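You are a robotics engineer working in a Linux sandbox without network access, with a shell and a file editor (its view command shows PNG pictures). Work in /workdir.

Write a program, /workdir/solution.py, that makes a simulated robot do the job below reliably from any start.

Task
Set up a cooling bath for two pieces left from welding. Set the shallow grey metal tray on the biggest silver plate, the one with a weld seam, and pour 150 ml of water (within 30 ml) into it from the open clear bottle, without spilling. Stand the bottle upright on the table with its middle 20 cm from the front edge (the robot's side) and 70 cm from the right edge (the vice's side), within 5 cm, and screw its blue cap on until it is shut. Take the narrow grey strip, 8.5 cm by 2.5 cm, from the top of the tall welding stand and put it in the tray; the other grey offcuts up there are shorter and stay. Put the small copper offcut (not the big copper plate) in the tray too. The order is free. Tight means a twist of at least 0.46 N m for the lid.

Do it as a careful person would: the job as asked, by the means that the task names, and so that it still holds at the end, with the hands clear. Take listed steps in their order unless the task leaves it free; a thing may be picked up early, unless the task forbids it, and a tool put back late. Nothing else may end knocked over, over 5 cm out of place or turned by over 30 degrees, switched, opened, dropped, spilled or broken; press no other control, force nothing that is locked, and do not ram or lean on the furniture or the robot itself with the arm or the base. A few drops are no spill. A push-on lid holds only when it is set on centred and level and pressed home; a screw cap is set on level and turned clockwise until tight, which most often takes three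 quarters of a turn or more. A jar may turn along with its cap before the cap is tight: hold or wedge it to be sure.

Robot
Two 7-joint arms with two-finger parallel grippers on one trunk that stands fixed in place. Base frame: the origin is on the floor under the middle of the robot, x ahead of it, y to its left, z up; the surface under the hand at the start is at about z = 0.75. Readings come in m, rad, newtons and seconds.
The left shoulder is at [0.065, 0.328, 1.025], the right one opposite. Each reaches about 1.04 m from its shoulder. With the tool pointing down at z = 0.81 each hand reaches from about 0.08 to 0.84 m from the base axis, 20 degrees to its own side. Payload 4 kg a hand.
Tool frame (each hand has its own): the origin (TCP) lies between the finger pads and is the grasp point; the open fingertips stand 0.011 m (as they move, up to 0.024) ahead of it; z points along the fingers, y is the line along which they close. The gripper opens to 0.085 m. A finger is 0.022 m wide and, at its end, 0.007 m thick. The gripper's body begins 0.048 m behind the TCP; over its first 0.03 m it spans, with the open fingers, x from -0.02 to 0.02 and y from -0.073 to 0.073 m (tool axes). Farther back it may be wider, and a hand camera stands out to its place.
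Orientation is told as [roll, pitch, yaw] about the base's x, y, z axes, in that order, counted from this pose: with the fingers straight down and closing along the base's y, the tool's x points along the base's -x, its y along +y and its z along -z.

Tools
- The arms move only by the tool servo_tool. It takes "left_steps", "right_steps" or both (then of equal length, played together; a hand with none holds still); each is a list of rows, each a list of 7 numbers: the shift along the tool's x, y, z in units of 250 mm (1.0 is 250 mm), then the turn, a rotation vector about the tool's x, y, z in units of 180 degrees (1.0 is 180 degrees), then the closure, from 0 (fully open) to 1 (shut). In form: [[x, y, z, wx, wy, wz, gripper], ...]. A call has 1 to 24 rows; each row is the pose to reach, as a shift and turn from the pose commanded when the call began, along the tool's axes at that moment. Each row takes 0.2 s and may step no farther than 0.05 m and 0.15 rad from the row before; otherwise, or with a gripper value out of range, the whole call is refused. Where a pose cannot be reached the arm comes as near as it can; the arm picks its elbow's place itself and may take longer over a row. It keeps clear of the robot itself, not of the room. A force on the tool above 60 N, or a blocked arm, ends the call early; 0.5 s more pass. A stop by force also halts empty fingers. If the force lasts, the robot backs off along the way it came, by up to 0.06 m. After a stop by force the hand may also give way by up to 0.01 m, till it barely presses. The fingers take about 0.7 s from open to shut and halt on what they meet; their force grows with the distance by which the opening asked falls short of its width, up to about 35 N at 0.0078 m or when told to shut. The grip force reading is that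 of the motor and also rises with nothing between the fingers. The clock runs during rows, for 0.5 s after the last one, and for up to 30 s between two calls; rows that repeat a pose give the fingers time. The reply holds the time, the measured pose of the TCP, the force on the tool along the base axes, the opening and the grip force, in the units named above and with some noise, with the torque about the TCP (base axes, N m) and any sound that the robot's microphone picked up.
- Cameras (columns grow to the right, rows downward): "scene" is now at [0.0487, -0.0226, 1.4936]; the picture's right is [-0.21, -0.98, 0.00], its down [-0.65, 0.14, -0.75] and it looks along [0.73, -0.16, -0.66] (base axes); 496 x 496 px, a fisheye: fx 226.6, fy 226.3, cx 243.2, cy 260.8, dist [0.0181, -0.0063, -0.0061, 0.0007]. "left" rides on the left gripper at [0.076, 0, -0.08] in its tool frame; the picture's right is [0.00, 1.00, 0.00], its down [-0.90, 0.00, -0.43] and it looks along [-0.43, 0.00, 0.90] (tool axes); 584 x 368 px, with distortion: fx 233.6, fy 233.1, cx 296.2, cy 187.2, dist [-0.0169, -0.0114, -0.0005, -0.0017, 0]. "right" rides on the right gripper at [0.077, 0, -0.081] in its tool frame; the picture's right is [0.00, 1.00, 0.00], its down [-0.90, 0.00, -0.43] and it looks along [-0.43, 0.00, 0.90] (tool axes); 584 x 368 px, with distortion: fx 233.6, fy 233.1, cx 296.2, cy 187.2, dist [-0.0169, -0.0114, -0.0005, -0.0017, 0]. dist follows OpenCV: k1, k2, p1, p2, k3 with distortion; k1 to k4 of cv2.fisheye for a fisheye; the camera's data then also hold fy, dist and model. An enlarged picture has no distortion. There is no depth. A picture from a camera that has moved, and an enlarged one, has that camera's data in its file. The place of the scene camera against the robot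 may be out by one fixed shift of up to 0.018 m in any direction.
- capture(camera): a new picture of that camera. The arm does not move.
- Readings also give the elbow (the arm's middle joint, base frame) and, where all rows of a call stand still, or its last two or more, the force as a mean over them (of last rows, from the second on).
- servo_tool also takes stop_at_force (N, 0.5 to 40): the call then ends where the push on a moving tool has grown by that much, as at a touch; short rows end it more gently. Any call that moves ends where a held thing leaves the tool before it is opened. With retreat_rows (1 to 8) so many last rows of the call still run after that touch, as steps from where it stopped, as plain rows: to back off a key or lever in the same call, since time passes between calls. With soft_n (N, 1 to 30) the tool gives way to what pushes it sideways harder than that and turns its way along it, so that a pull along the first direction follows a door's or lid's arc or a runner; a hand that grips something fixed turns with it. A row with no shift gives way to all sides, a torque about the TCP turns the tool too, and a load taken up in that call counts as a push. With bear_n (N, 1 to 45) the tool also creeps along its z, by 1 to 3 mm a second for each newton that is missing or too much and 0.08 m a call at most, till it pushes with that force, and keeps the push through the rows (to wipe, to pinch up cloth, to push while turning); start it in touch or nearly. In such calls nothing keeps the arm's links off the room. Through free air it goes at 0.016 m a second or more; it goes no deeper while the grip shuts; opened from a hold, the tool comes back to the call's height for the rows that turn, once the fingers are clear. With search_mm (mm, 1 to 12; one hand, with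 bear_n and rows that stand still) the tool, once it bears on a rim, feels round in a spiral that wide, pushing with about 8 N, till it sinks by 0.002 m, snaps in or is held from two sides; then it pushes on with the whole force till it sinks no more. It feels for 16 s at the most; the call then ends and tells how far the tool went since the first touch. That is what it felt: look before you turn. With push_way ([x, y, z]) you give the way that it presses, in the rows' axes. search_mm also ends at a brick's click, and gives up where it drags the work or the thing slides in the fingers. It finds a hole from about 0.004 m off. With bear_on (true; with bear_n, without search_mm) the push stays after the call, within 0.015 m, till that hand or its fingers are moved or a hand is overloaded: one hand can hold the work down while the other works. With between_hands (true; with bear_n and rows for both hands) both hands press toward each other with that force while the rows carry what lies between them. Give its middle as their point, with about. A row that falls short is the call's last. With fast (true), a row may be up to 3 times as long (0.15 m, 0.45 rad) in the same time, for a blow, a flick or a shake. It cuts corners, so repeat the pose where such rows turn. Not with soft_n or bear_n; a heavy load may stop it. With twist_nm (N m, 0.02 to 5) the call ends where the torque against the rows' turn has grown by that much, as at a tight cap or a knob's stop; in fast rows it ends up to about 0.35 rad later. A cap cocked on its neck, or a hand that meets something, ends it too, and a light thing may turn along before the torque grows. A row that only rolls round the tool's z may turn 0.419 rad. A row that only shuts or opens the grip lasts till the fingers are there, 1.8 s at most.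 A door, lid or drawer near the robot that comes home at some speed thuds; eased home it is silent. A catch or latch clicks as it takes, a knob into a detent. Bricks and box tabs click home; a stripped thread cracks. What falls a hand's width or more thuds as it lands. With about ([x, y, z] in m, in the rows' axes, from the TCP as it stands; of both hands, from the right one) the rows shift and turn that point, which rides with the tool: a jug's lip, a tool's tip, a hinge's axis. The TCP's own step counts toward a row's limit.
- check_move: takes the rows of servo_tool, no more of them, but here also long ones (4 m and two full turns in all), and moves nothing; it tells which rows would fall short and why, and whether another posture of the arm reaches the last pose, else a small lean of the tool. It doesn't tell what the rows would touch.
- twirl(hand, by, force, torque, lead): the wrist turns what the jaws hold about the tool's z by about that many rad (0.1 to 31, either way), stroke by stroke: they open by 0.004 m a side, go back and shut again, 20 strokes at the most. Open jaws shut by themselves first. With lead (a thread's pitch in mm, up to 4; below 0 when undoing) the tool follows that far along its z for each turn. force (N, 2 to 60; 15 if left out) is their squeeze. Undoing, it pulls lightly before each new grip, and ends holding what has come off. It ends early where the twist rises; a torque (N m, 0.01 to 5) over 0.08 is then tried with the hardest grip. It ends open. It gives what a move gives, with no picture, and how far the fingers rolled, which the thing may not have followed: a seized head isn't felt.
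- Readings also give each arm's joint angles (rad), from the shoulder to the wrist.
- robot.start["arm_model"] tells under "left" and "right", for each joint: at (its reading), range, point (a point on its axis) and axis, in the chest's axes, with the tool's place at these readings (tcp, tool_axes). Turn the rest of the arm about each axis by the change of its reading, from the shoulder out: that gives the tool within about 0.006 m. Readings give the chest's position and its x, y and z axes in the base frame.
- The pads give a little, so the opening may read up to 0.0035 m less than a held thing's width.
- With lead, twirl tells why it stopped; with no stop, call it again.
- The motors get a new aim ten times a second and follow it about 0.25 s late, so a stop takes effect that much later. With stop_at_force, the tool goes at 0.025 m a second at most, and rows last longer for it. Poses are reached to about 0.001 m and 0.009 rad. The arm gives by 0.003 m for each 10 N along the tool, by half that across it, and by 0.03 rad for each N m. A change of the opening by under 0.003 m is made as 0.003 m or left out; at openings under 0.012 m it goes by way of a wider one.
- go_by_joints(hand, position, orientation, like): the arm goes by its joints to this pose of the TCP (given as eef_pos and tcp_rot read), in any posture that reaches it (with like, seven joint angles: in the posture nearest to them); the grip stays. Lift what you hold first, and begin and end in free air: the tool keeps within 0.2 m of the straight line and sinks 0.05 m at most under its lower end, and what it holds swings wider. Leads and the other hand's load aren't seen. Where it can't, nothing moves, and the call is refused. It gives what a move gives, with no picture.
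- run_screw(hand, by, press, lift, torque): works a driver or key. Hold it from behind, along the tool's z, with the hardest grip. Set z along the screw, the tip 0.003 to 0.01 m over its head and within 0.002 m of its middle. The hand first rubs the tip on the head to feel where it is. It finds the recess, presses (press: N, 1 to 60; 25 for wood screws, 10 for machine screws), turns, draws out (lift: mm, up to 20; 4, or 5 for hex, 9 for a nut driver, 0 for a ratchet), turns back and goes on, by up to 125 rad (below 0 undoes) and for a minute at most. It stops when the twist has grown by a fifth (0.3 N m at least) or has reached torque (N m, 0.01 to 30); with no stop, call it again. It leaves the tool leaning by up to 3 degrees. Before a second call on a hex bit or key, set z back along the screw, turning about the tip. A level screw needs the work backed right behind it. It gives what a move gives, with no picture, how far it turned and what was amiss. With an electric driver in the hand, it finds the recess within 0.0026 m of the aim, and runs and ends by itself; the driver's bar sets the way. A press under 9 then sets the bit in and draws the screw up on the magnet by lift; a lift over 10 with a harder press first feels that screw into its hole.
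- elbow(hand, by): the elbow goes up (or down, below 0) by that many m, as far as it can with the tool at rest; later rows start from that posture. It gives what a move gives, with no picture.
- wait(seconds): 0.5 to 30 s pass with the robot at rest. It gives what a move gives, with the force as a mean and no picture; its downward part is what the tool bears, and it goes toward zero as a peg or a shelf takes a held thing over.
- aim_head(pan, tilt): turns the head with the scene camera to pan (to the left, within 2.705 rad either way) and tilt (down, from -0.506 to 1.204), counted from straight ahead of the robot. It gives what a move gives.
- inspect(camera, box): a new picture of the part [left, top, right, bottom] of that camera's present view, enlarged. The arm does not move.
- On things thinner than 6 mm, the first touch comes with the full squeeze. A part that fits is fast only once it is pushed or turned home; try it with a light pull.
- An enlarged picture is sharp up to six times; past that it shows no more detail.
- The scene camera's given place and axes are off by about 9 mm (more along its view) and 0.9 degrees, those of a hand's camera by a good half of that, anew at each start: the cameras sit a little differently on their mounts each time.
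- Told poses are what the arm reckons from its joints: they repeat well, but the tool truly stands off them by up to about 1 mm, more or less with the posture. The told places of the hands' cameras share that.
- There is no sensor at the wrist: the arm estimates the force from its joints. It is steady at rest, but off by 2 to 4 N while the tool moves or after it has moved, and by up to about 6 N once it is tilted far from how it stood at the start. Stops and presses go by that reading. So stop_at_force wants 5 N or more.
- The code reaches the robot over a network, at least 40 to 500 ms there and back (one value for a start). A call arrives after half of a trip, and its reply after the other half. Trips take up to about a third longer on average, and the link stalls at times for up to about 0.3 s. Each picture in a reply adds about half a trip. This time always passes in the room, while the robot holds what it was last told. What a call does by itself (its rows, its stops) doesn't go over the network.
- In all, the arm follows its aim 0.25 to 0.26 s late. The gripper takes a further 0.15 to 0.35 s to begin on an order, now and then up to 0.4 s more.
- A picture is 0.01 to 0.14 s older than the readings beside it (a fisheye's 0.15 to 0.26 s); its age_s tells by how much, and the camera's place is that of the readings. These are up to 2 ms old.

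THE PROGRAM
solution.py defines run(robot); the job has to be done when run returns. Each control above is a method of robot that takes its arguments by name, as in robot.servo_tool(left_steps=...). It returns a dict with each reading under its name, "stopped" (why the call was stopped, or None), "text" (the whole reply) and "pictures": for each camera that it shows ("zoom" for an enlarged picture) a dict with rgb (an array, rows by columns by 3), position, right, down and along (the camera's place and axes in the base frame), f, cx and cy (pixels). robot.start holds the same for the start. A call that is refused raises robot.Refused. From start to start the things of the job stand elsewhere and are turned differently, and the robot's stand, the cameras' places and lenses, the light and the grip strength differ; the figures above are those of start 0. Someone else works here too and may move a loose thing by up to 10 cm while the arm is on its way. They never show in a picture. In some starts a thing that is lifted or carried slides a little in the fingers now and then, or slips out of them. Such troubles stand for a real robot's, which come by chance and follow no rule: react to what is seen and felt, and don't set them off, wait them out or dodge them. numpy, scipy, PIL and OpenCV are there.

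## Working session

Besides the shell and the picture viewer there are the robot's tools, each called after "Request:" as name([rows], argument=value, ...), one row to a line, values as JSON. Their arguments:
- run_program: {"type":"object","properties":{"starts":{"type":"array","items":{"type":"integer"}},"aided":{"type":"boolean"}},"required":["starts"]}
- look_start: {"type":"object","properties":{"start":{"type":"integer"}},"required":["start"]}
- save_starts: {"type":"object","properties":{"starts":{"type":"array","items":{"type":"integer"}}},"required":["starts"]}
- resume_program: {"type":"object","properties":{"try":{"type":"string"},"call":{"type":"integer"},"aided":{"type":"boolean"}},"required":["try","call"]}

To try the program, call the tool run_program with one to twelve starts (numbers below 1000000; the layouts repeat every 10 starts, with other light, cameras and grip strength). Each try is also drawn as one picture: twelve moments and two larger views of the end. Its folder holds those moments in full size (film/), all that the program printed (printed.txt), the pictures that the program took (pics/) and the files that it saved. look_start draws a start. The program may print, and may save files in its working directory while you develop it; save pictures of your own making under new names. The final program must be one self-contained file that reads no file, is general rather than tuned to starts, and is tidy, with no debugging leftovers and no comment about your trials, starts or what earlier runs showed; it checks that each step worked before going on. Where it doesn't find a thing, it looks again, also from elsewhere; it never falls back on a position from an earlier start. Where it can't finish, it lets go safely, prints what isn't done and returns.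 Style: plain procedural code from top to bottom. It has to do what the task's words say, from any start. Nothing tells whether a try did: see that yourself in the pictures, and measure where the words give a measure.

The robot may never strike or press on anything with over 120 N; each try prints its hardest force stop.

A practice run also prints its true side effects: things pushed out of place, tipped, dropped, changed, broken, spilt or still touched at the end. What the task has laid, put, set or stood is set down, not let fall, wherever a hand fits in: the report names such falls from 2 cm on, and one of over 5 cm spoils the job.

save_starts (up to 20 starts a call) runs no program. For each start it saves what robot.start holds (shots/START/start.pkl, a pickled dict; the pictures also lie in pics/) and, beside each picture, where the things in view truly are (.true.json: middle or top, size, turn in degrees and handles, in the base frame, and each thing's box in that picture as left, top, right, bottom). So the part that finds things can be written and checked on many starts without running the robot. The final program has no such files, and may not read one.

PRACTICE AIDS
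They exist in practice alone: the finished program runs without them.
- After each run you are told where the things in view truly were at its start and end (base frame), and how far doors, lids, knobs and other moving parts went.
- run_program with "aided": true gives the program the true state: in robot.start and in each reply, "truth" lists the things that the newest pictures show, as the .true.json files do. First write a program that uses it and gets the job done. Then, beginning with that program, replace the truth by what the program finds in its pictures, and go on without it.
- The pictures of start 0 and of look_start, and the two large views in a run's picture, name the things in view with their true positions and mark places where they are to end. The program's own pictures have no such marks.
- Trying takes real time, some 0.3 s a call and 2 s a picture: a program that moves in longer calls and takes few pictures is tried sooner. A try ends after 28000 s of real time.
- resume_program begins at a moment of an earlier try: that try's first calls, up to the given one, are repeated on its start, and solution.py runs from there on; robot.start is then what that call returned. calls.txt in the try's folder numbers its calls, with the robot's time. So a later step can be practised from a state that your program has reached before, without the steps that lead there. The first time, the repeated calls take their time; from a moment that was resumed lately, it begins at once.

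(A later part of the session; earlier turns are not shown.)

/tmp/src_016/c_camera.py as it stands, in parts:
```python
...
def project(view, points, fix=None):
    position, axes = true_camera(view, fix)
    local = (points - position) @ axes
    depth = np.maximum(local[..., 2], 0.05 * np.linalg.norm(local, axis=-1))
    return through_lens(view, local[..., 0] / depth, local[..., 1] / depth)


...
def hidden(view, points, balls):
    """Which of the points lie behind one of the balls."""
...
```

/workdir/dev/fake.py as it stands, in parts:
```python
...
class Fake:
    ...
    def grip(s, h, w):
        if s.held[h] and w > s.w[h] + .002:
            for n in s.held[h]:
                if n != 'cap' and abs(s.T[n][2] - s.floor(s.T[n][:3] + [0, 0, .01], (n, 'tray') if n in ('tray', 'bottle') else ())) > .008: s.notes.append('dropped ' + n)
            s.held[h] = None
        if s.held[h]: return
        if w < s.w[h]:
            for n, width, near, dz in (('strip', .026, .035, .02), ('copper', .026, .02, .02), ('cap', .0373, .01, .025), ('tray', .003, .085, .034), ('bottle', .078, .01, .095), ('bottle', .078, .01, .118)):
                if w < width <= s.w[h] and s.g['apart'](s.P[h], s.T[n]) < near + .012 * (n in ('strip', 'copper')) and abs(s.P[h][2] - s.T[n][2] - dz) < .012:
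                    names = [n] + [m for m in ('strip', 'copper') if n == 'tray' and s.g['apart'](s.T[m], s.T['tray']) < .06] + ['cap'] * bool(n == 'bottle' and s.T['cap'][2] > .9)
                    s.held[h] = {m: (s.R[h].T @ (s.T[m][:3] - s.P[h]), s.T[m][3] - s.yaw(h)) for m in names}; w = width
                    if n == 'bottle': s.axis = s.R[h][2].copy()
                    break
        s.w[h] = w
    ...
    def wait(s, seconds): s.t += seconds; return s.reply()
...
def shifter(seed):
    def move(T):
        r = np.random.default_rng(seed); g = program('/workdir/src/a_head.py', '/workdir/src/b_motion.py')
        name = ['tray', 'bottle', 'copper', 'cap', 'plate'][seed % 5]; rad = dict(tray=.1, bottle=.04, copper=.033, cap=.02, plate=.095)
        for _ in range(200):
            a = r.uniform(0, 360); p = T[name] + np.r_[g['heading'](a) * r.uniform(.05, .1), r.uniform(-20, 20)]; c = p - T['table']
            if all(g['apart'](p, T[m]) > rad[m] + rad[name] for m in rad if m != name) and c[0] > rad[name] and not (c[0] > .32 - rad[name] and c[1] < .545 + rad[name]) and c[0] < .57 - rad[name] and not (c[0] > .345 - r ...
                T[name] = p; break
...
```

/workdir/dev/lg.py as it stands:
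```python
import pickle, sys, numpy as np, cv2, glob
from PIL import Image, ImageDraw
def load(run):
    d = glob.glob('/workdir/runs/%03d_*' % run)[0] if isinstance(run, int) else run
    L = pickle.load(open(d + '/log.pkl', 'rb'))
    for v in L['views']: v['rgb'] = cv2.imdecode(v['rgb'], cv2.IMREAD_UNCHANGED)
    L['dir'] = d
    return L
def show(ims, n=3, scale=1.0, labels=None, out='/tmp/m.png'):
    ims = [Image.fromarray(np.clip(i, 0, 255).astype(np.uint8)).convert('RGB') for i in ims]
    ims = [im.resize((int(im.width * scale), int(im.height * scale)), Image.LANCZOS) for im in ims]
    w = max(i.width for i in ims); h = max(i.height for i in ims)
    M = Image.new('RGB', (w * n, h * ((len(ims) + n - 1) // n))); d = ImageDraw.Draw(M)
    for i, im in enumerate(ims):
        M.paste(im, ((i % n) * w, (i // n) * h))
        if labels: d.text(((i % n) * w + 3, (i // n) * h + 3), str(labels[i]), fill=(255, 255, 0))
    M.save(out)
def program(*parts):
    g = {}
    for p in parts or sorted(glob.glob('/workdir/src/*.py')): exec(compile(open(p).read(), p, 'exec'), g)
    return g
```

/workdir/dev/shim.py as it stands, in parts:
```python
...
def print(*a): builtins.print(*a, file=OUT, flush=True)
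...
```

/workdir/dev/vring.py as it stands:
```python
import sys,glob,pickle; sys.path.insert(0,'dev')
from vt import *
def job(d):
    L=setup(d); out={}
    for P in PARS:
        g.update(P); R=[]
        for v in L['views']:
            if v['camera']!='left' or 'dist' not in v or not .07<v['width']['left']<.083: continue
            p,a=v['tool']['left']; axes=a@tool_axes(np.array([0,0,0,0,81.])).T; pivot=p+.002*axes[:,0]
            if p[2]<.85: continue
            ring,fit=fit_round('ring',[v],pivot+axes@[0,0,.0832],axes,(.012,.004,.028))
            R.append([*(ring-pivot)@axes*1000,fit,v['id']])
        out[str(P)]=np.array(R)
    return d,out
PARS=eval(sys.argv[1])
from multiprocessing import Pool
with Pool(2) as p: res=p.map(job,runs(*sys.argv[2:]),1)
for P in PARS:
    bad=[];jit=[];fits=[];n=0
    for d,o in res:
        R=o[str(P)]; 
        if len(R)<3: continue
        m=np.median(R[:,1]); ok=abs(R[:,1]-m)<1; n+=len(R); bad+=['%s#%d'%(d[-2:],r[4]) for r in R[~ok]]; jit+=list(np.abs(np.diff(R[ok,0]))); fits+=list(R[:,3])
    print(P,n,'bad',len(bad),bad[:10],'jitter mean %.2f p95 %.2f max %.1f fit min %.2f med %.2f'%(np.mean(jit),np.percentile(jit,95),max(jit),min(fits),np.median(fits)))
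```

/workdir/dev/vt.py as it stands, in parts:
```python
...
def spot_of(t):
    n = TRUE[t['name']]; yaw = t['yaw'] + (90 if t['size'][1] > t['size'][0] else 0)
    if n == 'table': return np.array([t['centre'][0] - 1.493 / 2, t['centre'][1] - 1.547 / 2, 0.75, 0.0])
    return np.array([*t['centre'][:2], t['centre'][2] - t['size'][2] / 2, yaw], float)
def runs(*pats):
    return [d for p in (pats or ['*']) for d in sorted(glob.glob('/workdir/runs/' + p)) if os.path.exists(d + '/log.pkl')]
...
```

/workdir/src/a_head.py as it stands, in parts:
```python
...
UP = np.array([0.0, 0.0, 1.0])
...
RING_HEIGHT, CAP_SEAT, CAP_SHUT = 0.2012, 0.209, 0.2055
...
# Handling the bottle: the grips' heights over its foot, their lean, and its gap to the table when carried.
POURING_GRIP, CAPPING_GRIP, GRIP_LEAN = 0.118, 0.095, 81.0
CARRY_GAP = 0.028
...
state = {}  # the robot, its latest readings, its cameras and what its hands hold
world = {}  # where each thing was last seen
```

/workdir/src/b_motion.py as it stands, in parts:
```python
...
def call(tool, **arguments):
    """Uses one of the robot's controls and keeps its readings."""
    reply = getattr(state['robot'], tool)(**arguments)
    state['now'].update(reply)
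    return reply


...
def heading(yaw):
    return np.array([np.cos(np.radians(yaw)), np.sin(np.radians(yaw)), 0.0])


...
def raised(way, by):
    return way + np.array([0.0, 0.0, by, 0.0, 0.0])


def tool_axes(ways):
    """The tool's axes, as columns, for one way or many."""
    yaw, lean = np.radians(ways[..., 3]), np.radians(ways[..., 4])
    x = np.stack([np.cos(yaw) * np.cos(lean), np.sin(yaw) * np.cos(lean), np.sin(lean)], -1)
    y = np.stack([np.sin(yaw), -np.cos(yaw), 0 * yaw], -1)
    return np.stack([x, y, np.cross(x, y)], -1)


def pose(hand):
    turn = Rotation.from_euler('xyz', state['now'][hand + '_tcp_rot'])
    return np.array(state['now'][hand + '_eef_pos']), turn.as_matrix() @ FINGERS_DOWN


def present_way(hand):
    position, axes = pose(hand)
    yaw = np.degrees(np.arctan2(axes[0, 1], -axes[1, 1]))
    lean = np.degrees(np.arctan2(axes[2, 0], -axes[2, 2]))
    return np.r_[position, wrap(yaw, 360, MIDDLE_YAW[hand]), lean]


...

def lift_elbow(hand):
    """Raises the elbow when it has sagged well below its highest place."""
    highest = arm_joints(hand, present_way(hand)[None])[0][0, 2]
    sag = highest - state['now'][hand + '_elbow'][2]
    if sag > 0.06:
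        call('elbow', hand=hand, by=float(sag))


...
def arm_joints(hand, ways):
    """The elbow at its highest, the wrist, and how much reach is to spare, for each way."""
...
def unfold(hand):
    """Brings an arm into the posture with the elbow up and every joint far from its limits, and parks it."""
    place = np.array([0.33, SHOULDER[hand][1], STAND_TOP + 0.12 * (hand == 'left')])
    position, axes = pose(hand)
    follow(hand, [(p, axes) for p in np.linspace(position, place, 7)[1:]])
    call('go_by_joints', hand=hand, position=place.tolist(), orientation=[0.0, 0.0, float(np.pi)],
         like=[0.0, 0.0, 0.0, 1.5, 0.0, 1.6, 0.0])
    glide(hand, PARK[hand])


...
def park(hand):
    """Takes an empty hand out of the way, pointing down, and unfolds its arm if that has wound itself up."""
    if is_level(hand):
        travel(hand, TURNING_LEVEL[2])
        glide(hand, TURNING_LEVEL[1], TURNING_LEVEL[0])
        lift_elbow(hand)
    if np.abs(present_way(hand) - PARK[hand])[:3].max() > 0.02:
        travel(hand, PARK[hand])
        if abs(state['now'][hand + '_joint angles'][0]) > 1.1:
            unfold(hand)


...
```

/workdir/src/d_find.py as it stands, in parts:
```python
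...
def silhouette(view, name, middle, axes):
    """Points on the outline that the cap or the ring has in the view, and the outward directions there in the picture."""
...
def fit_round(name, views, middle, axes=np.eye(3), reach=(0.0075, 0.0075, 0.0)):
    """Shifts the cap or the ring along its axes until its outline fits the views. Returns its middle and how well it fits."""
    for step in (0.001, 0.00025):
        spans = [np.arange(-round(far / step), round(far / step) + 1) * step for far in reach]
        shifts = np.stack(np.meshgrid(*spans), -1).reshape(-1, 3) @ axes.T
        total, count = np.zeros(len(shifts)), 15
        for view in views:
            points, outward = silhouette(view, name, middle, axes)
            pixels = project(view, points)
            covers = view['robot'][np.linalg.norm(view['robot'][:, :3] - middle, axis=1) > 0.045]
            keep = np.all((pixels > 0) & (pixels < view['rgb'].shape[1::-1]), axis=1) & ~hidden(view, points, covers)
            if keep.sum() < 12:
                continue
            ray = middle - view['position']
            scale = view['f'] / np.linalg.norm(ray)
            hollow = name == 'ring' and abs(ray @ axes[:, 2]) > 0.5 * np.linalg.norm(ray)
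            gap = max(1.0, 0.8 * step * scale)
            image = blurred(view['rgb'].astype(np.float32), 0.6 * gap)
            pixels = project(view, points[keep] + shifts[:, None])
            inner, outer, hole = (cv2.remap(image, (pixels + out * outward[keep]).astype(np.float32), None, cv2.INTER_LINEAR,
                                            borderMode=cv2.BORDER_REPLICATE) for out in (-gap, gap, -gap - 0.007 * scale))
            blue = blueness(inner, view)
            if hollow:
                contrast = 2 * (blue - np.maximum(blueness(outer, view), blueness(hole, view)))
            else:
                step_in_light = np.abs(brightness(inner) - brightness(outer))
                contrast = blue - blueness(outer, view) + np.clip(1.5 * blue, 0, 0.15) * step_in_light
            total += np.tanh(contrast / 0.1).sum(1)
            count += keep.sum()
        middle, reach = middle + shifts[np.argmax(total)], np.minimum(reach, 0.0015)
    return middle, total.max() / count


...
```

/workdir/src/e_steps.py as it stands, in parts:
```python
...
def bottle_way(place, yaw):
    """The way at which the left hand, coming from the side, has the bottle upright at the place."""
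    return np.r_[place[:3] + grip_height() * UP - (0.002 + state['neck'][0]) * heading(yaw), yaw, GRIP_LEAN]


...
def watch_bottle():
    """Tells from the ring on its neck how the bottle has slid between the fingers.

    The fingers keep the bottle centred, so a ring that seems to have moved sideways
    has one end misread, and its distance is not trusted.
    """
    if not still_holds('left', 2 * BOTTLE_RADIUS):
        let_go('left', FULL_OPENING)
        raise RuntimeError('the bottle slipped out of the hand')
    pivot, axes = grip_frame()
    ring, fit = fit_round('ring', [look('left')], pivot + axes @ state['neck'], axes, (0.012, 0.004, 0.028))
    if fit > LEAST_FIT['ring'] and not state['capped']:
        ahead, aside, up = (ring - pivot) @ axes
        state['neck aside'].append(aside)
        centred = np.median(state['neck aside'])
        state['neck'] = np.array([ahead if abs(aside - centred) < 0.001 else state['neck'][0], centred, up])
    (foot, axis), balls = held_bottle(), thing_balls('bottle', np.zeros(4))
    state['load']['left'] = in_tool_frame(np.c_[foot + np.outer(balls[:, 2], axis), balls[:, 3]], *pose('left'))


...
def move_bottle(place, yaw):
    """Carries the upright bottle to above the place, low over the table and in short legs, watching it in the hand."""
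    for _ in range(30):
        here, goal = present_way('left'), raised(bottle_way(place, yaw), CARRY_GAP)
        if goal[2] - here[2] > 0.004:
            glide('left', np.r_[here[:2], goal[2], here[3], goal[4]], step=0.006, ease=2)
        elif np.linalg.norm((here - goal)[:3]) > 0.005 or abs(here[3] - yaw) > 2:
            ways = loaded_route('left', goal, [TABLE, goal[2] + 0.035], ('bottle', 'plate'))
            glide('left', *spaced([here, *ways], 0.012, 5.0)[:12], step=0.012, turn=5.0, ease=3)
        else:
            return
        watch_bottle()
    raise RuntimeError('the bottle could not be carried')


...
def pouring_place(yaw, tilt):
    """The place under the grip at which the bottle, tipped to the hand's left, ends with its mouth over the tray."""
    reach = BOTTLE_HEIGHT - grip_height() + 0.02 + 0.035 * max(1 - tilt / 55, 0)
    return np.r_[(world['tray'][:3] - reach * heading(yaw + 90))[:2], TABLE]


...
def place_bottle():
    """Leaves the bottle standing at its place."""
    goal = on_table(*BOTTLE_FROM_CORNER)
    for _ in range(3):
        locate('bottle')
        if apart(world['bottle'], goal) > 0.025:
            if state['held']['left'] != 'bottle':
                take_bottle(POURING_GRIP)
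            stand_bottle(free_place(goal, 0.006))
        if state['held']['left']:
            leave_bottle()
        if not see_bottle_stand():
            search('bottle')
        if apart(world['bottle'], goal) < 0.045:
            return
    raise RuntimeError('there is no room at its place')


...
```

View /tmp/m.png

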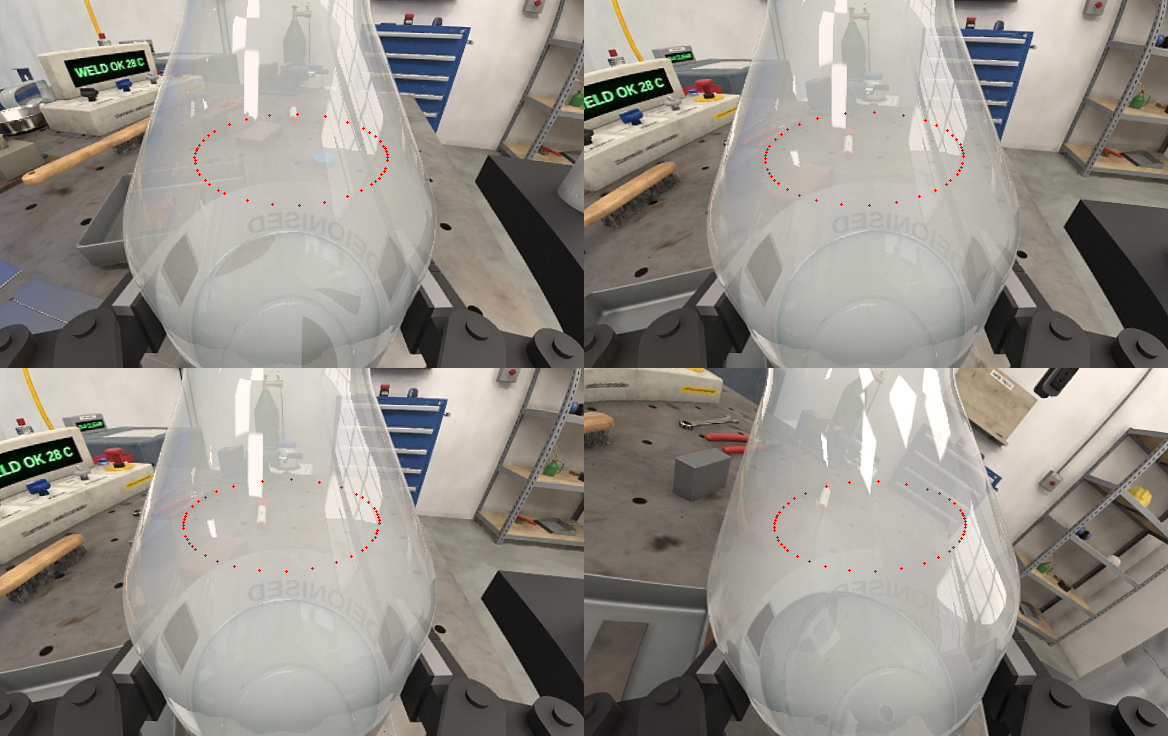

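```bash
cd /workdir; export OMP_NUM_THREADS=1; 
cat > /tmp/t.py <<'E'
import sys; sys.path.insert(0,'/workdir/dev')
from vt import *
for d in runs('016*','018*','019*'):
    L=pickle.load(open(d+'/log.pkl','rb')); state['mount fix']=L['finds'][5]['fix']
    for v in L['views']:
        if v['camera']=='left' and 'dist' in v and .07<v['width']['left']<.083:
            p,a=v['tool']['left']; axes=a@tool_axes(np.array([0,0,0,0,81.])).T; pivot=p+.002*axes[:,0]
            rows=[project(v,silhouette(v,'ring',pivot+axes@[-.002,0,RING_HEIGHT-h],axes)[0])[:,1] for h in (.118,.124)]
            print(d[-2:],np.round(state['mount fix']['left']*1000),'f %.0f cy %.0f'%(v['f'],v['cy']),[(round(r.min()),round(r.max())) for r in rows]); break
E
python /tmp/t.py
```

```text
20 [-0.  2.  6.  0. 12.  9.] f 234 cy 187 [(22, 32), (48, 71)]
21 [ 4.  2. -4. -4. -3.  6.] f 234 cy 187 [(44, 62), (64, 92)]
22 [ 2. -3. -8. -4. 13. -2.] f 234 cy 187 [(66, 96), (84, 122)]
23 [-2. -1. -0.  5.  4.  5.] f 234 cy 187 [(54, 77), (74, 108)]
30 [  8.   8. -16.   6.   1. -11.] f 234 cy 187 [(52, 69), (69, 93)]
31 [ 4. -3. -7.  4. -2. 10.] f 234 cy 187 [(66, 94), (84, 121)]
32 [-1. -1. -7. -4.  0. -3.] f 234 cy 187 [(62, 89), (80, 116)]
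33 [ 2. -2. -3.  4.  6.  3.] f 234 cy 187 [(58, 84), (78, 112)]
34 [ 5. -1.  1. -3. -3.  5.] f 234 cy 187 [(46, 68), (67, 100)]
35 [ 6.  2.  4.  8.  2. -1.] f 234 cy 187 [(36, 47), (57, 83)]
36 [ 3. -1.  1. -2. -4. -3.] f 234 cy 187 [(48, 69), (68, 101)]
37 [ 3. -1.  3. -3. -7.  2.] f 234 cy 187 [(43, 63), (65, 98)]
38 [-0. -0. -9. -0. -0. 13.] f 234 cy 187 [(60, 85), (78, 111)]
39 [ 1.  5. -4. -1.  2. -9.] f 234 cy 187 [(36, 49), (56, 80)]
40 [  2.  -1. -14.  -1.   8.  -5.] f 234 cy 187 [(71, 100), (88, 123)]
41 [ 1. -3.  4. -4.  1.  3.] f 234 cy 187 [(47, 71), (69, 107)]
42 [-5. -0.  3. -3. -3.  4.] f 234 cy 187 [(40, 57), (61, 92)]
43 [-3.  2. 13.  6. -3. -3.] f 234 cy 187 [(-7, 18), (38, 55)]
44 [  3.  -1. -14.  -0. -11.  14.] f 234 cy 187 [(68, 96), (86, 120)]
45 [ -0.   3.   3.  -4.  -3. -16.] f 234 cy 187 [(26, 37), (49, 74)]
46 [  3.  -3.  -5. -12.   3.  -6.] f 234 cy 187 [(60, 89), (79, 117)]
47 [ 4.  1. 20. -9.  1. -5.] f 234 cy 187 [(-59, -6), (9, 25)]
48 [ 2.  3. -2. -1.  4. -5.] f 234 cy 187 [(42, 59), (62, 90)]
49 [ 1.  3. 14.  1. 13.  6.] f 234 cy 187 [(-18, 11), (33, 45)]
```

```bash
cd /workdir; export OMP_NUM_THREADS=1; cat > /tmp/t.py <<'E'
import sys; sys.path.insert(0,'/workdir/dev')
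from vt import *
ims=[]
for d in runs('018_start31','018_start32','018_start37'):
    L=load(d); f=L['finds'][6]; world.update(f['world']); state['mount fix']=f['fix']; state['capped']=False
    v=L['views'][15]; ring=fit_round('ring',[v],f['spot'][:3]+RING_HEIGHT*UP)[0]; foot=ring-RING_HEIGHT*UP
    c=project(v,foot+.13*UP).astype(int); im=cv2.resize(v['rgb'][c[1]-75:c[1]+75,c[0]-65:c[0]+65],None,fx=4,fy=4,interpolation=cv2.INTER_CUBIC)
    b=np.degrees(np.arctan2(*(foot-v['position'])[1::-1]))
    for h in np.arange(.09,.171,.01):
        for s in (-105,105):
            q=(project(v,foot+h*UP+.04*heading(b+s))-[c[0]-65,c[1]-75]+.5)*4; cv2.circle(im,tuple(int(round(t)) for t in q),2,(255,0,0) if abs(h-.14)>1e-6 else (0,200,0),-1)
    ims.append(im)
show(ims,3)
E
python /tmp/t.py
```

```text
(no output)
```

View /tmp/m.png

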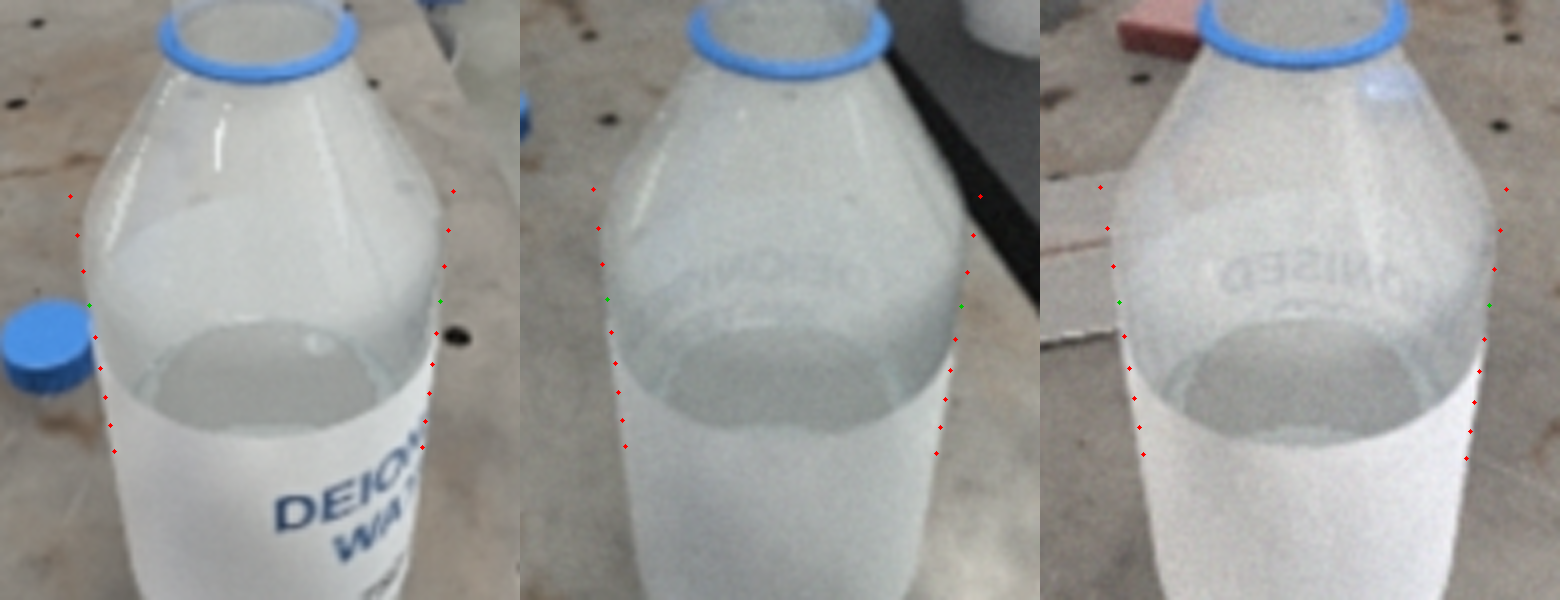

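```bash
cd /workdir; export OMP_NUM_THREADS=1; python - <<'E'
def sub(p,a,b):
    s=open(p).read(); assert s.count(a)==1,(p,a,s.count(a)); open(p,'w').write(s.replace(a,b))
sub('src/a_head.py',"= 0.118, 0.095, 81.0","= 0.123, 0.095, 81.0")
sub('src/e_steps.py',"0.02 + 0.035 * max(1 - tilt / 55, 0)","0.02 + 0.04 * max(1 - tilt / 55, 0)")
sub('src/d_find.py',"""            pixels = project(view, points)
            covers = view['robot'][np.linalg.norm(view['robot'][:, :3] - middle, axis=1) > 0.045]
            keep = np.all((pixels > 0) & (pixels < view['rgb'].shape[1::-1]), axis=1) & ~hidden(view, points, covers)
""","""            pixels = project(view, points + shifts[:, None])
            inside = np.all((pixels > 0) & (pixels < view['rgb'].shape[1::-1]), axis=-1)
            covers = view['robot'][np.linalg.norm(view['robot'][:, :3] - middle, axis=1) > 0.045]
            keep = inside.any(0) & ~hidden(view, points, covers)
""")
sub('src/d_find.py',"""            pixels = project(view, points[keep] + shifts[:, None])
            inner, outer, hole = (cv2.remap(image, (pixels + out * outward[keep]).astype(np.float32), None, cv2.INTER_LINEAR,
""","""            inner, outer, hole = (cv2.remap(image, (pixels + out * outward).astype(np.float32), None, cv2.INTER_LINEAR,
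""")
sub('src/d_find.py',"total += np.tanh(contrast / 0.1).sum(1)","total += np.sum(np.tanh(contrast / 0.1) * inside * keep, axis=1)")
sub('src/e_steps.py',"""        state['neck aside'].append(aside)
        centred = np.median(state['neck aside'])
""","""        state['neck aside'].append(aside if abs(aside) < 0.0025 else 0.0)
        centred = np.median(state['neck aside'])
""")
sub('src/b_motion.py','''    """Uses one of the robot's controls and keeps its readings."""
    reply = getattr(state['robot'], tool)(**arguments)
    state['now'].update(reply)
''','''    """Uses one of the robot's controls and keeps its readings, which are taken afresh if the call is refused."""
    robot = state['robot']
    try:
        reply = getattr(robot, tool)(**arguments)
    except robot.Refused:
        state['now'].update(robot.wait(seconds=0.5))
        raise
    state['now'].update(reply)
''')
sub('src/b_motion.py','''def lift_elbow(hand):
    """Raises the elbow when it has sagged well below its highest place."""
    highest = arm_joints(hand, present_way(hand)[None])[0][0, 2]
    sag = highest - state['now'][hand + '_elbow'][2]
    if sag > 0.06:
''','''def lift_elbow(hand, slack=0.06):
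    """Raises the elbow when it has sagged by more than the slack below its highest place."""
    position, axes = pose(hand)
    x, y, z = axes[:, 2]
    pointing = np.r_[position, np.degrees(np.arctan2([y, np.hypot(x, y)], [x, -z]))]
    sag = arm_joints(hand, pointing[None])[0][0, 2] - state['now'][hand + '_elbow'][2]
    if sag > slack:
''')
sub('src/b_motion.py','''    call('go_by_joints', hand=hand, position=place.tolist(), orientation=[0.0, 0.0, float(np.pi)],
         like=[0.0, 0.0, 0.0, 1.5, 0.0, 1.6, 0.0])
''','''    for _ in range(3):
        try:
            call('go_by_joints', hand=hand, position=place.tolist(), orientation=[0.0, 0.0, float(np.pi)],
                 like=[0.0, 0.0, 0.0, 1.5, 0.0, 1.6, 0.0])
            break
        except state['robot'].Refused:
            call('elbow', hand=hand, by=-0.03)
''')
sub('src/b_motion.py','''        if abs(state['now'][hand + '_joint angles'][0]) > 1.1:
''','''        joints = state['now'][hand + '_joint angles']
        if abs(joints[0]) > 1.1 or joints[5] < 0:
''')
E
cat > /tmp/t.py <<'E'
import sys,re; sys.path.insert(0,'/workdir/dev')
from vt import *
for d in runs('019_start4[0237]'):
    L=pickle.load(open(d+'/log.pkl','rb')); out=[]
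    ez={}
    for l in open(d+'/log.txt'):
        m=re.match(r'(\d+) \S+ \w+ l .* ez (\S+)',l)
        if m: ez[int(m[1])]=float(m[2])
    for v in L['views']:
        if v['camera']=='left' and 'dist' in v and .07<v['width']['left']<.083:
            p,a=v['tool']['left']; x,y,z=a[:,2]; w=np.r_[p, np.degrees(np.arctan2([y, np.hypot(x, y)], [x, -z]))]
            out.append('%.0f:%.0f'%(np.degrees(np.arcsin(abs(a[2,1]))),1000*(arm_joints('left',w[None])[0][0,2]-ez[v['call']-1])))
    print(d[-2:],' '.join(out))
E
python /tmp/t.py
```

```text
40 0:6 0:6 0:7 0:8 15:12 30:19 60:30 0:9 15:14 30:20 60:29 0:9 15:14 30:20 0:7
42 0:40 0:39 0:77 0:74 0:74 15:98 30:128 1:96 0:96 0:97 0:98 0:78 0:80 15:107 30:143 0:123 0:122 0:122 0:92 0:91 15:120 30:155 60:252 0:132 0:5 0:5 0:9 0:8 15:13 30:18 60:31 0:9 15:14 30:20 60:32 0:10 15:14 30:20 0:7 0:8 0:7 0:11 0:12 15:17 30:23 0:7
43 0:23 0:22 0:27 0:24 15:34 30:43 60:52 0:27 0:21 0:21 0:23 0:23 15:32 30:40 60:50 0:25 15:34 30:43 0:29
47 0:28 0:29 0:40 0:41 0:41 15:51 30:63 60:81 0:42 15:55 30:69 60:84 0:43 15:55 30:70 0:45
```

```bash
cd /workdir; export OMP_NUM_THREADS=1; python - <<'E'
def sub(p,a,b):
    s=open(p).read(); assert s.count(a)==1,(p,a,s.count(a)); open(p,'w').write(s.replace(a,b))
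sub('src/e_steps.py',"""    for _ in range(30):
        here, goal = present_way('left'), raised(bottle_way(place, yaw), CARRY_GAP)
""","""    for _ in range(30):
        lift_elbow('left', 0.02)
        here, goal = present_way('left'), raised(bottle_way(place, yaw), CARRY_GAP)
""")
sub('dev/fake.py',"('bottle', .078, .01, .118)","('bottle', .078, .01, .123)")
E
python dev/fake.py | cut -c1-150 | tail -3; python dev/vring.py "[dict()]" '016*' '018*' '019*';  python dev/replay.py bottle,cap '019*' | cut -c1-420
```

```text
('plain', 8, None) True 134 calls 365 s cpu 2 ml 142 off 0.000 search s,lay_in_t l s,lay_in_t r c,set_tray r,stand_bo [] []
('plain', 9, None) True 134 calls 369 s cpu 4 ml 141 off 0.000 search s,lay_in_t l s,lay_in_t l c,set_tray r,stand_bo [] []
bad 0 of 10
{} 414 bad 24 ['20#61', '20#69', '34#21', '39#30', '39#37', '42#56', '42#57', '42#92', '42#109', '42#117'] jitter mean 0.44 p95 1.25 max 5.0 fit min 0.05 med 0.59
019_start40 #0b/lrs 0.82(0.01) e2.0 #3c/lrs 0.87(0.19) e1.9 #6b/s 0.72(0.02) e2.4 #9b/s 0.72(0.03) e2.4 #12b/s 0.72(0.03) e2.4 #14b/s 0.72(0.03) e2.4 #17b/s 0.72(0.03) e2.4 #20b/s 0.70(0.02) e2.4 #23b/s 0.71(0.07) e2.4 #24b/s 0.72(0.04) e2.4 #25b/s 0.72(0.06) e2.6 #26b/s 0.72(0.07) e2.6 #27b/s 0.72(0.07) e2.6 #28b/s 0.73(0.06) e2.1 #29c/rr 0.73(0.07) e3.0 #30b/s 0.62(0.05) e2.0
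019_start41 #0b/lrs 0.74(0.12) e2.2 #3c/lrs 0.82(0.19) e2.7 #6b/s 0.73(0.06) e3.3 #9b/s 0.73(0.05) e3.3 #12b/s 0.73(0.06) e3.3 #14b/s 0.73(0.06) e3.1 #17b/s 0.73(0.07) e3.3 #20b/s 0.72(0.06) e3.1 #23b/s 0.73(0.05) e3.1 #24b/s 0.74(0.05) e3.0 #25b/s 0.73(0.06) e3.3 #26b/s 0.73(0.06) e3.3 #27b/s 0.73(0.06) e3.3 #28c/s 0.71(0.06) e2.4 #29b/s 0.73(0.05) e3.4 #30c/rr 0.74(0.06) e2.2 #31b/s 0.65(0.10) e1.9
019_start42 #0b/lrs 0.81(-0.00) e1.1 #3c/lrs 0.87(0.18) e0.8 #6b/s 0.72(0.08) e1.6 #9b/s 0.72(0.08) e1.4 #12b/s 0.72(0.08) e1.4 #15b/s 0.71(0.08) e1.4 #22b/s 0.72(0.08) e1.4 #25b/s 0.69(0.05) e1.4 #28b/s 0.71(0.09) e1.6 #29b/s 0.73(0.08) e1.2 #30b/s 0.72(0.06) e1.4 #31b/s 0.72(0.08) e1.2 #32b/s 0.72(0.08) e1.2 #33b/s 0.73(0.02) e0.9 #34b/s 0.73(-0.06) e1.3 #35b/s 0.72(0.02) e1.2 #36b/s 0.73(-0.00) e1.0 #37b/s 0.73(0.
019_start43 #0b/lrs 0.73(-0.04) e0.8 #3c/lrs 0.77(0.18) e1.3 #6b/s 0.69(0.02) e1.1 #9b/s 0.70(0.02) e1.1 #12b/s 0.70(0.01) e1.1 #15b/s 0.68(0.02) e1.1 #19b/s 0.68(0.09) e0.9 #22b/s 0.69(0.00) e1.2 #23b/s 0.72(0.01) e0.9 #24b/s 0.70(0.03) e1.1 #25b/s 0.71(0.03) e1.1 #26b/s 0.71(0.02) e1.2 #27b/s 0.70(0.00) e1.6 #28b/s 0.71(0.02) e1.3 #29b/s 0.70(0.03) e1.6 #30b/s 0.70(0.01) e1.6 #31b/s 0.70(0.01) e1.4 #32c/s 0.70(0.07
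019_start44 #0b/lrs 0.76(-0.06) e1.1 #3c/lrs 0.88(0.19) e1.7 #6b/s 0.74(0.05) e1.1 #9b/s 0.74(0.06) e1.1 #12b/s 0.74(0.08) e1.1 #14b/s 0.74(0.22) e1.1 #17b/s 0.72(0.06) e1.1 #21b/s 0.74(0.04) e1.1 #22b/s 0.73(0.05) e1.3 #23b/s 0.74(0.06) e1.1 #24b/s 0.74(0.08) e1.1 #25b/s 0.74(0.06) e1.1 #26c/s 0.70(0.07) e1.3 #27b/s 0.74(0.02) e1.1 #28c/rr 0.66(0.04) e1.0 #29b/s 0.62(0.04) e2.3
019_start45 #0b/lrs 0.79(0.24) e1.1 #3c/lrs 0.89(0.20) e0.6 #6b/s 0.72(0.09) e1.3 #9b/s 0.72(0.09) e1.3 #12b/s 0.72(0.09) e1.3 #16b/s 0.72(0.09) e1.3 #21b/s 0.73(0.07) e1.3 #22b/s 0.73(0.08) e1.4 #23b/s 0.73(0.09) e1.3 #24b/s 0.73(0.08) e1.3 #25c/s 0.70(0.07) e0.9 #26b/s 0.73(0.01) e1.5 #27c/rr 0.68(0.05) e1.0 #28b/s 0.61(0.11) e0.8
019_start46 #0b/lrs 0.82(-0.01) e1.9 #3c/lrs 0.90(0.21) e2.4 #6b/s 0.73(0.09) e1.9 #9b/s 0.72(-0.11) e2.0 #12b/s 0.73(0.10) e1.9 #16b/s 0.73(0.10) e1.9 #21b/s 0.70(-0.01) e1.9 #22b/s 0.73(0.04) e1.7 #23b/s 0.73(0.04) e2.1 #24b/s 0.73(0.04) e2.4 #25b/s 0.73(0.04) e2.4 #26c/s 0.70(0.07) e2.1 #27b/s 0.74(0.04) e2.2 #28c/rr 0.67(0.04) e2.2 #29b/s 0.64(0.04) e0.4
019_start47 #0b/lrs 0.83(0.12) e1.9 #3c/lrs 0.90(0.18) e2.4 #6b/s 0.72(0.09) e2.1 #9b/s 0.73(0.09) e1.8 #12b/s 0.73(0.08) e1.8 #18b/s 0.73(0.09) e1.8 #21b/s 0.72(0.09) e2.1 #24b/s 0.69(0.09) e1.8 #25b/s 0.73(0.10) e2.1 #26b/s 0.73(0.10) e1.8 #27b/s 0.73(0.09) e1.8 #28b/s 0.73(0.09) e1.8 #29c/s 0.71(0.07) e2.7 #30b/s 0.73(0.01) e2.6 #31c/rr 0.68(0.05) e2.7 #32b/s 0.64(0.07) e2.5
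019_start48 #0b/lrs 0.80(-0.00) e1.8 #3c/lrs 0.90(0.19) e1.9 #6b/s 0.73(0.02) e2.1 #9b/s 0.73(0.02) e2.1 #12b/s 0.73(0.01) e2.1 #14b/s 0.73(0.03) e2.1 #17b/s 0.64(0.02) e2.1 #19b/s 0.72(0.02) e2.1 #21b/s 0.73(0.01) e2.3 #22b/s 0.73(0.02) e2.1 #23b/s 0.74(0.02) e2.3 #24b/s 0.74(0.02) e2.1 #25b/s 0.74(0.02) e2.1 #26b/s 0.73(0.10) e2.2 #27c/rr 0.72(0.08) e2.5 #28b/s 0.63(0.04) e1.6
019_start49 #0b/lrs 0.83(-0.00) e0.7 #3c/lrs 0.91(0.18) e0.7 #6b/s 0.72(0.09) e1.1 #9b/s 0.72(0.08) e1.3 #12b/s 0.72(0.08) e1.3 #16b/s 0.72(0.08) e1.3 #21b/s 0.69(0.02) e1.1 #22b/s 0.73(0.07) e0.8 #23b/s 0.72(0.05) e1.3 #24b/s 0.73(0.09) e1.3 #25b/s 0.73(0.09) e1.3 #26c/s 0.69(0.06) e0.3 #27b/s 0.73(0.02) e0.8 #28c/rr 0.69(0.05) e0.8 #29b/s 0.63(0.06) e0.3
```

```bash
cd /workdir; export OMP_NUM_THREADS=1; cat > /tmp/t.py <<'E'
import sys,re; sys.path.insert(0,'/workdir/dev')
from vt import *
for d in runs('016*','019*'):
    L=load(d); state['mount fix']=L['finds'][5]['fix']; out=[]
    for v in L['views']:
        if v['camera']=='right' and 'dist' not in v and .07<v['width']['left']<.083 and v['tool']['right'][0][2]>1:
            t=spot_of(v['truth']['bottle'])[:3]+RING_HEIGHT*UP; p,f=fit_round('ring',[v],t); out.append('%.2f %s'%(f,np.round((p-t)[:2]*1000,1)))
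    seat=[l.split()[-1] for l in open(d+'/log.txt') if '<< touch_down' in l][-1]
    print(d[-2:],out,'seat',seat)
E
python /tmp/t.py; grep -h "twirl" runs/019*/log.txt | sed 's/.*ez [0-9.]*//' | cut -c1-150
```

```text
20 ['0.45 [-0.2  2. ]', '0.49 [-2.5  1.8]'] seat 0.0088
21 ['0.37 [-1.   1.8]', '0.40 [-5.  0.]'] seat -0.0002
22 [] seat 0.0015
23 ['0.46 [0.2 1.3]', '0.47 [-1.5  1.5]'] seat 0.0088
40 ['0.32 [ 2.5 -0.8]', '0.34 [ 2.2 -0.3]'] seat 0.0085
41 ['0.35 [ 2.5 -1.3]', '0.36 [ 0.2 -1.3]'] seat 0.0093
42 ['0.55 [3.2 0.3]', '0.57 [0.  0.3]'] seat 0.0082
43 ['0.39 [-1.  -0.3]', '0.36 [-1.3 -0.2]'] seat -0.0001
44 ['0.43 [0. 0.]', '0.40 [-3.  -0.5]'] seat -0.0005
45 ['0.37 [2.8 0.5]', '0.39 [0. 0.]'] seat -0.0003
46 ['0.42 [3.3 0.5]', '0.42 [1.7 0.8]'] seat 0.0005
47 ['0.38 [ 0. -1.]', '0.40 [-3.5 -1. ]'] seat 0.009
48 ['0.37 [ 1.5 -1.5]', '0.38 [ 0. -1.]'] seat 0.01
49 ['0.43 [1.8 1.3]', '0.43 [-1.5  0.8]'] seat 0.0092
 the twist at the wrist rose to the torque asked for ['fingers rolled: 3.857', 'strokes: 3']
 the twist at the wrist rose to the torque asked for ['fingers rolled: 3.595', 'strokes: 4']
 the twist at the wrist rose to the torque asked for ['hardest press of base, trunk or arm so far: 64 N', 'stops so far: 1', 'fingers rolled: 3.857', 
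 the twist at the wrist rose to the torque asked for ['fingers rolled: 3.595', 'strokes: 4']
 the twist at the wrist rose to the torque asked for ['fingers rolled: 3.595', 'strokes: 4']
 the twist at the wrist rose to the torque asked for ['fingers rolled: 3.595', 'strokes: 4']
 the twist at the wrist rose to the torque asked for ['fingers rolled: 3.857', 'strokes: 3']
 the twist at the wrist rose to the torque asked for ['fingers rolled: 3.595', 'strokes: 4']
 the twist at the wrist rose to the torque asked for ['fingers rolled: 3.578', 'strokes: 4']
 the twist at the wrist rose to the torque asked for ['fingers rolled: 3.735', 'strokes: 4']
```

```bash
cd /workdir; export OMP_NUM_THREADS=1; cat > /tmp/t.py <<'E'
import sys,re; sys.path.insert(0,'/workdir/dev')
from vt import *
ims=[]
for d in runs('019_start4[012]'):
    L=load(d); state['mount fix']=L['finds'][5]['fix']; out=[]
    for v in L['views']:
        if v['camera']=='right' and 'dist' not in v and .07<v['width']['left']<.083 and v['tool']['right'][0][2]>1:
            t=spot_of(v['truth']['bottle'])[:3]+RING_HEIGHT*UP; p,f=fit_round('ring',[v],t)
            pts=silhouette(v,'ring',p,np.eye(3))[0]; covers = v['robot'][np.linalg.norm(v['robot'][:, :3] - p, axis=1) > 0.045]; h=hidden(v,pts,covers); im=v['rgb'].copy()
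            for q,k in zip(project(v,pts),h): cv2.circle(im,tuple(int(round(t)) for t in q),1,(255,0,0) if k else (0,255,0),-1)
            ims.append(im); print(f,h.sum(), [round(fit_round('ring',[v],t+o)[1],2) for o in ([.02,0,0],[0,.02,0],[-.02,0,0],[0,-.02,0],[.04,.03,0])])
show(ims,2)
E
python /tmp/t.py
```

```text
0.32376181284586586 0 [np.float64(-0.03), np.float64(0.07), np.float64(0.04), np.float64(-0.04), np.float64(0.0)]
0.34006789525349934 0 [np.float64(-0.06), np.float64(-0.0), np.float64(-0.01), np.float64(-0.1), np.float64(-0.0)]
0.35325730641682945 0 [np.float64(-0.06), np.float64(0.07), np.float64(0.03), np.float64(-0.05), np.float64(-0.02)]
0.36416123708089193 0 [np.float64(-0.03), np.float64(0.02), np.float64(-0.02), np.float64(-0.07), np.float64(0.0)]
0.5549560546875 0 [np.float64(-0.07), np.float64(0.0), np.float64(0.04), np.float64(-0.04), np.float64(0.01)]
0.5668196360270182 0 [np.float64(-0.05), np.float64(-0.06), np.float64(-0.05), np.float64(-0.04), np.float64(0.01)]
```

View /tmp/m.png

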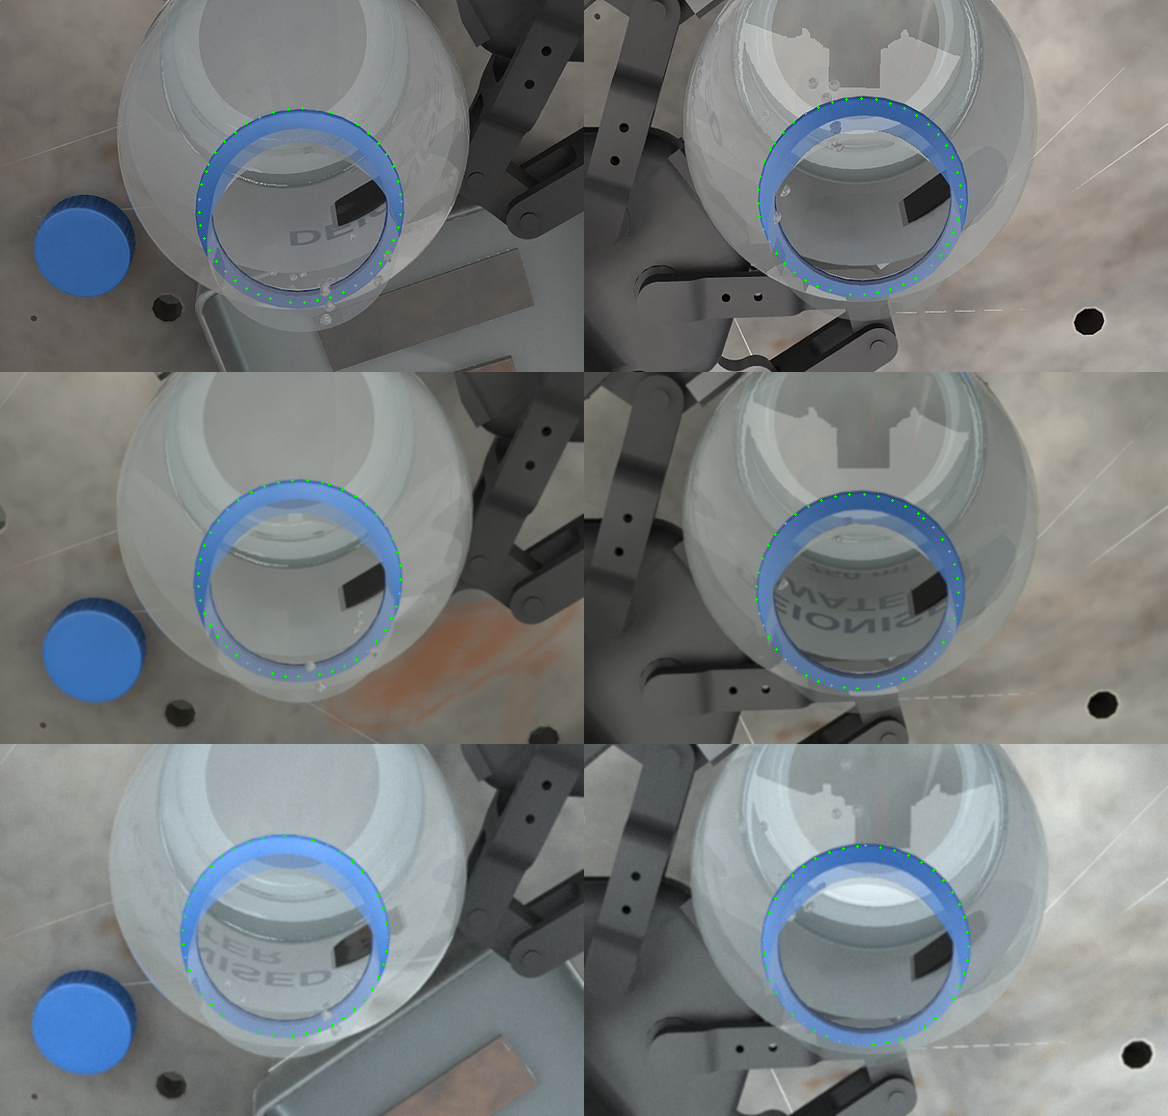

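```bash
cd /workdir; export OMP_NUM_THREADS=1; cat > /tmp/t.py <<'E'
import sys,re,copy; sys.path.insert(0,'/workdir/dev')
from vt import *
for d in runs('016*','019*'):
    L=load(d); state['mount fix']=copy.deepcopy(L['finds'][5]['fix']); out=[]; P=[]; Q=[]
    for v in L['views']:
        if v['camera']=='right' and 'dist' not in v and .07<v['width']['left']<.083 and v['tool']['right'][0][2]>1:
            t=spot_of(v['truth']['bottle'])[:3]+RING_HEIGHT*UP; t[2]=.75+RING_HEIGHT; p,f=fit_round('ring',[v],t,reach=(.01,.01,.012)); out.append('%.2f z%.1f'%(f,(p-t)[2]*1000)); P.append(p); Q.append(fit_round('ring',[v],t)[0]); last=v
    if not P: continue
    ring=np.r_[np.mean(P,0)[:2],t[2]]
    F=[f for f in L['finds'] if f['name']=='cap' and len(f['views'])==2][-1]; vs=[L['views'][i] for i in F['views']]; c=spot_of(vs[0]['truth']['cap'])[:3]+.008*UP
    state['mount fix']['right'][:3]-=(P[1]-ring)@last['axes']
    p,f=fit_round('cap',vs,c)
    seat=[l.split()[-1] for l in open(d+'/log.txt') if '<< touch_down' in l][-1]
    print(d[-2:],out,'new',np.round((ring-t)[:2]*1000,1),'old',np.round((np.mean(Q,0)-t)[:2]*1000,1),'| cap new',np.round((p-c)[:2]*1000,1),'%.2f'%f,'old',np.round((F['spot'][:3]-c)[:2]*1000,1),'seat',seat)
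E
python /tmp/t.py
```

```text
20 ['0.71 z4.0', '0.72 z3.8'] new [-1.4  1.9] old [-1.4  1.9] | cap new [-0.8  2. ] 0.48 old [-1.2  1. ] seat 0.0088
21 ['0.70 z4.5', '0.73 z4.0'] new [-3.1  0.5] old [-3.   0.9] | cap new [-2.5  0.8] 0.51 old [-3.1  1. ] seat -0.0002
23 ['0.72 z4.0', '0.73 z3.2'] new [-0.8  1.5] old [-0.6  1.4] | cap new [0.2 1. ] 0.48 old [-0.3  1.8] seat 0.0088
40 ['0.69 z4.2', '0.73 z5.0'] new [ 2.4 -1. ] old [ 2.4 -0.5] | cap new [2.5 0.2] 0.49 old [ 2.8 -1. ] seat 0.0085
41 ['0.71 z5.5', '0.72 z5.0'] new [ 1.1 -1.8] old [ 1.4 -1.3] | cap new [ 1. -1.] 0.52 old [ 0.7 -2. ] seat 0.0093
42 ['0.71 z4.0', '0.72 z3.5'] new [1.5 0.3] old [1.6 0.3] | cap new [1.  0.3] 0.48 old [0.7 0.5] seat 0.0082
43 ['0.67 z5.0', '0.72 z5.0'] new [-1.2 -0.6] old [-1.1 -0.2] | cap new [-1.2 -0.5] 0.51 old [-1.  -1.6] seat -0.0001
44 ['0.70 z4.5', '0.72 z4.5'] new [-1.5 -0.3] old [-1.5 -0.3] | cap new [-0.3 -0.2] 0.46 old [-1.   0.2] seat -0.0005
45 ['0.71 z4.0', '0.72 z3.8'] new [1.2 0. ] old [1.4 0.2] | cap new [ 1.5 -0.2] 0.48 old [0.9 0.4] seat -0.0003
46 ['0.71 z4.2', '0.72 z3.8'] new [2.4 0.5] old [2.5 0.6] | cap new [3.  0.3] 0.48 old [2.1 0.6] seat 0.0005
47 ['0.69 z3.5', '0.73 z4.2'] new [-1.5 -1.5] old [-1.7 -1. ] | cap new [-1.  -2.5] 0.47 old [-2.  -1.8] seat 0.009
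48 ['0.68 z4.2', '0.72 z3.5'] new [ 0.9 -1.4] old [ 0.8 -1.3] | cap new [ 2.2 -1. ] 0.51 old [ 1.7 -1.8] seat 0.01
49 ['0.72 z4.5', '0.73 z4.0'] new [0. 1.] old [0.1 1. ] | cap new [0.5 0.5] 0.48 old [0.1 0.8] seat 0.0092
```

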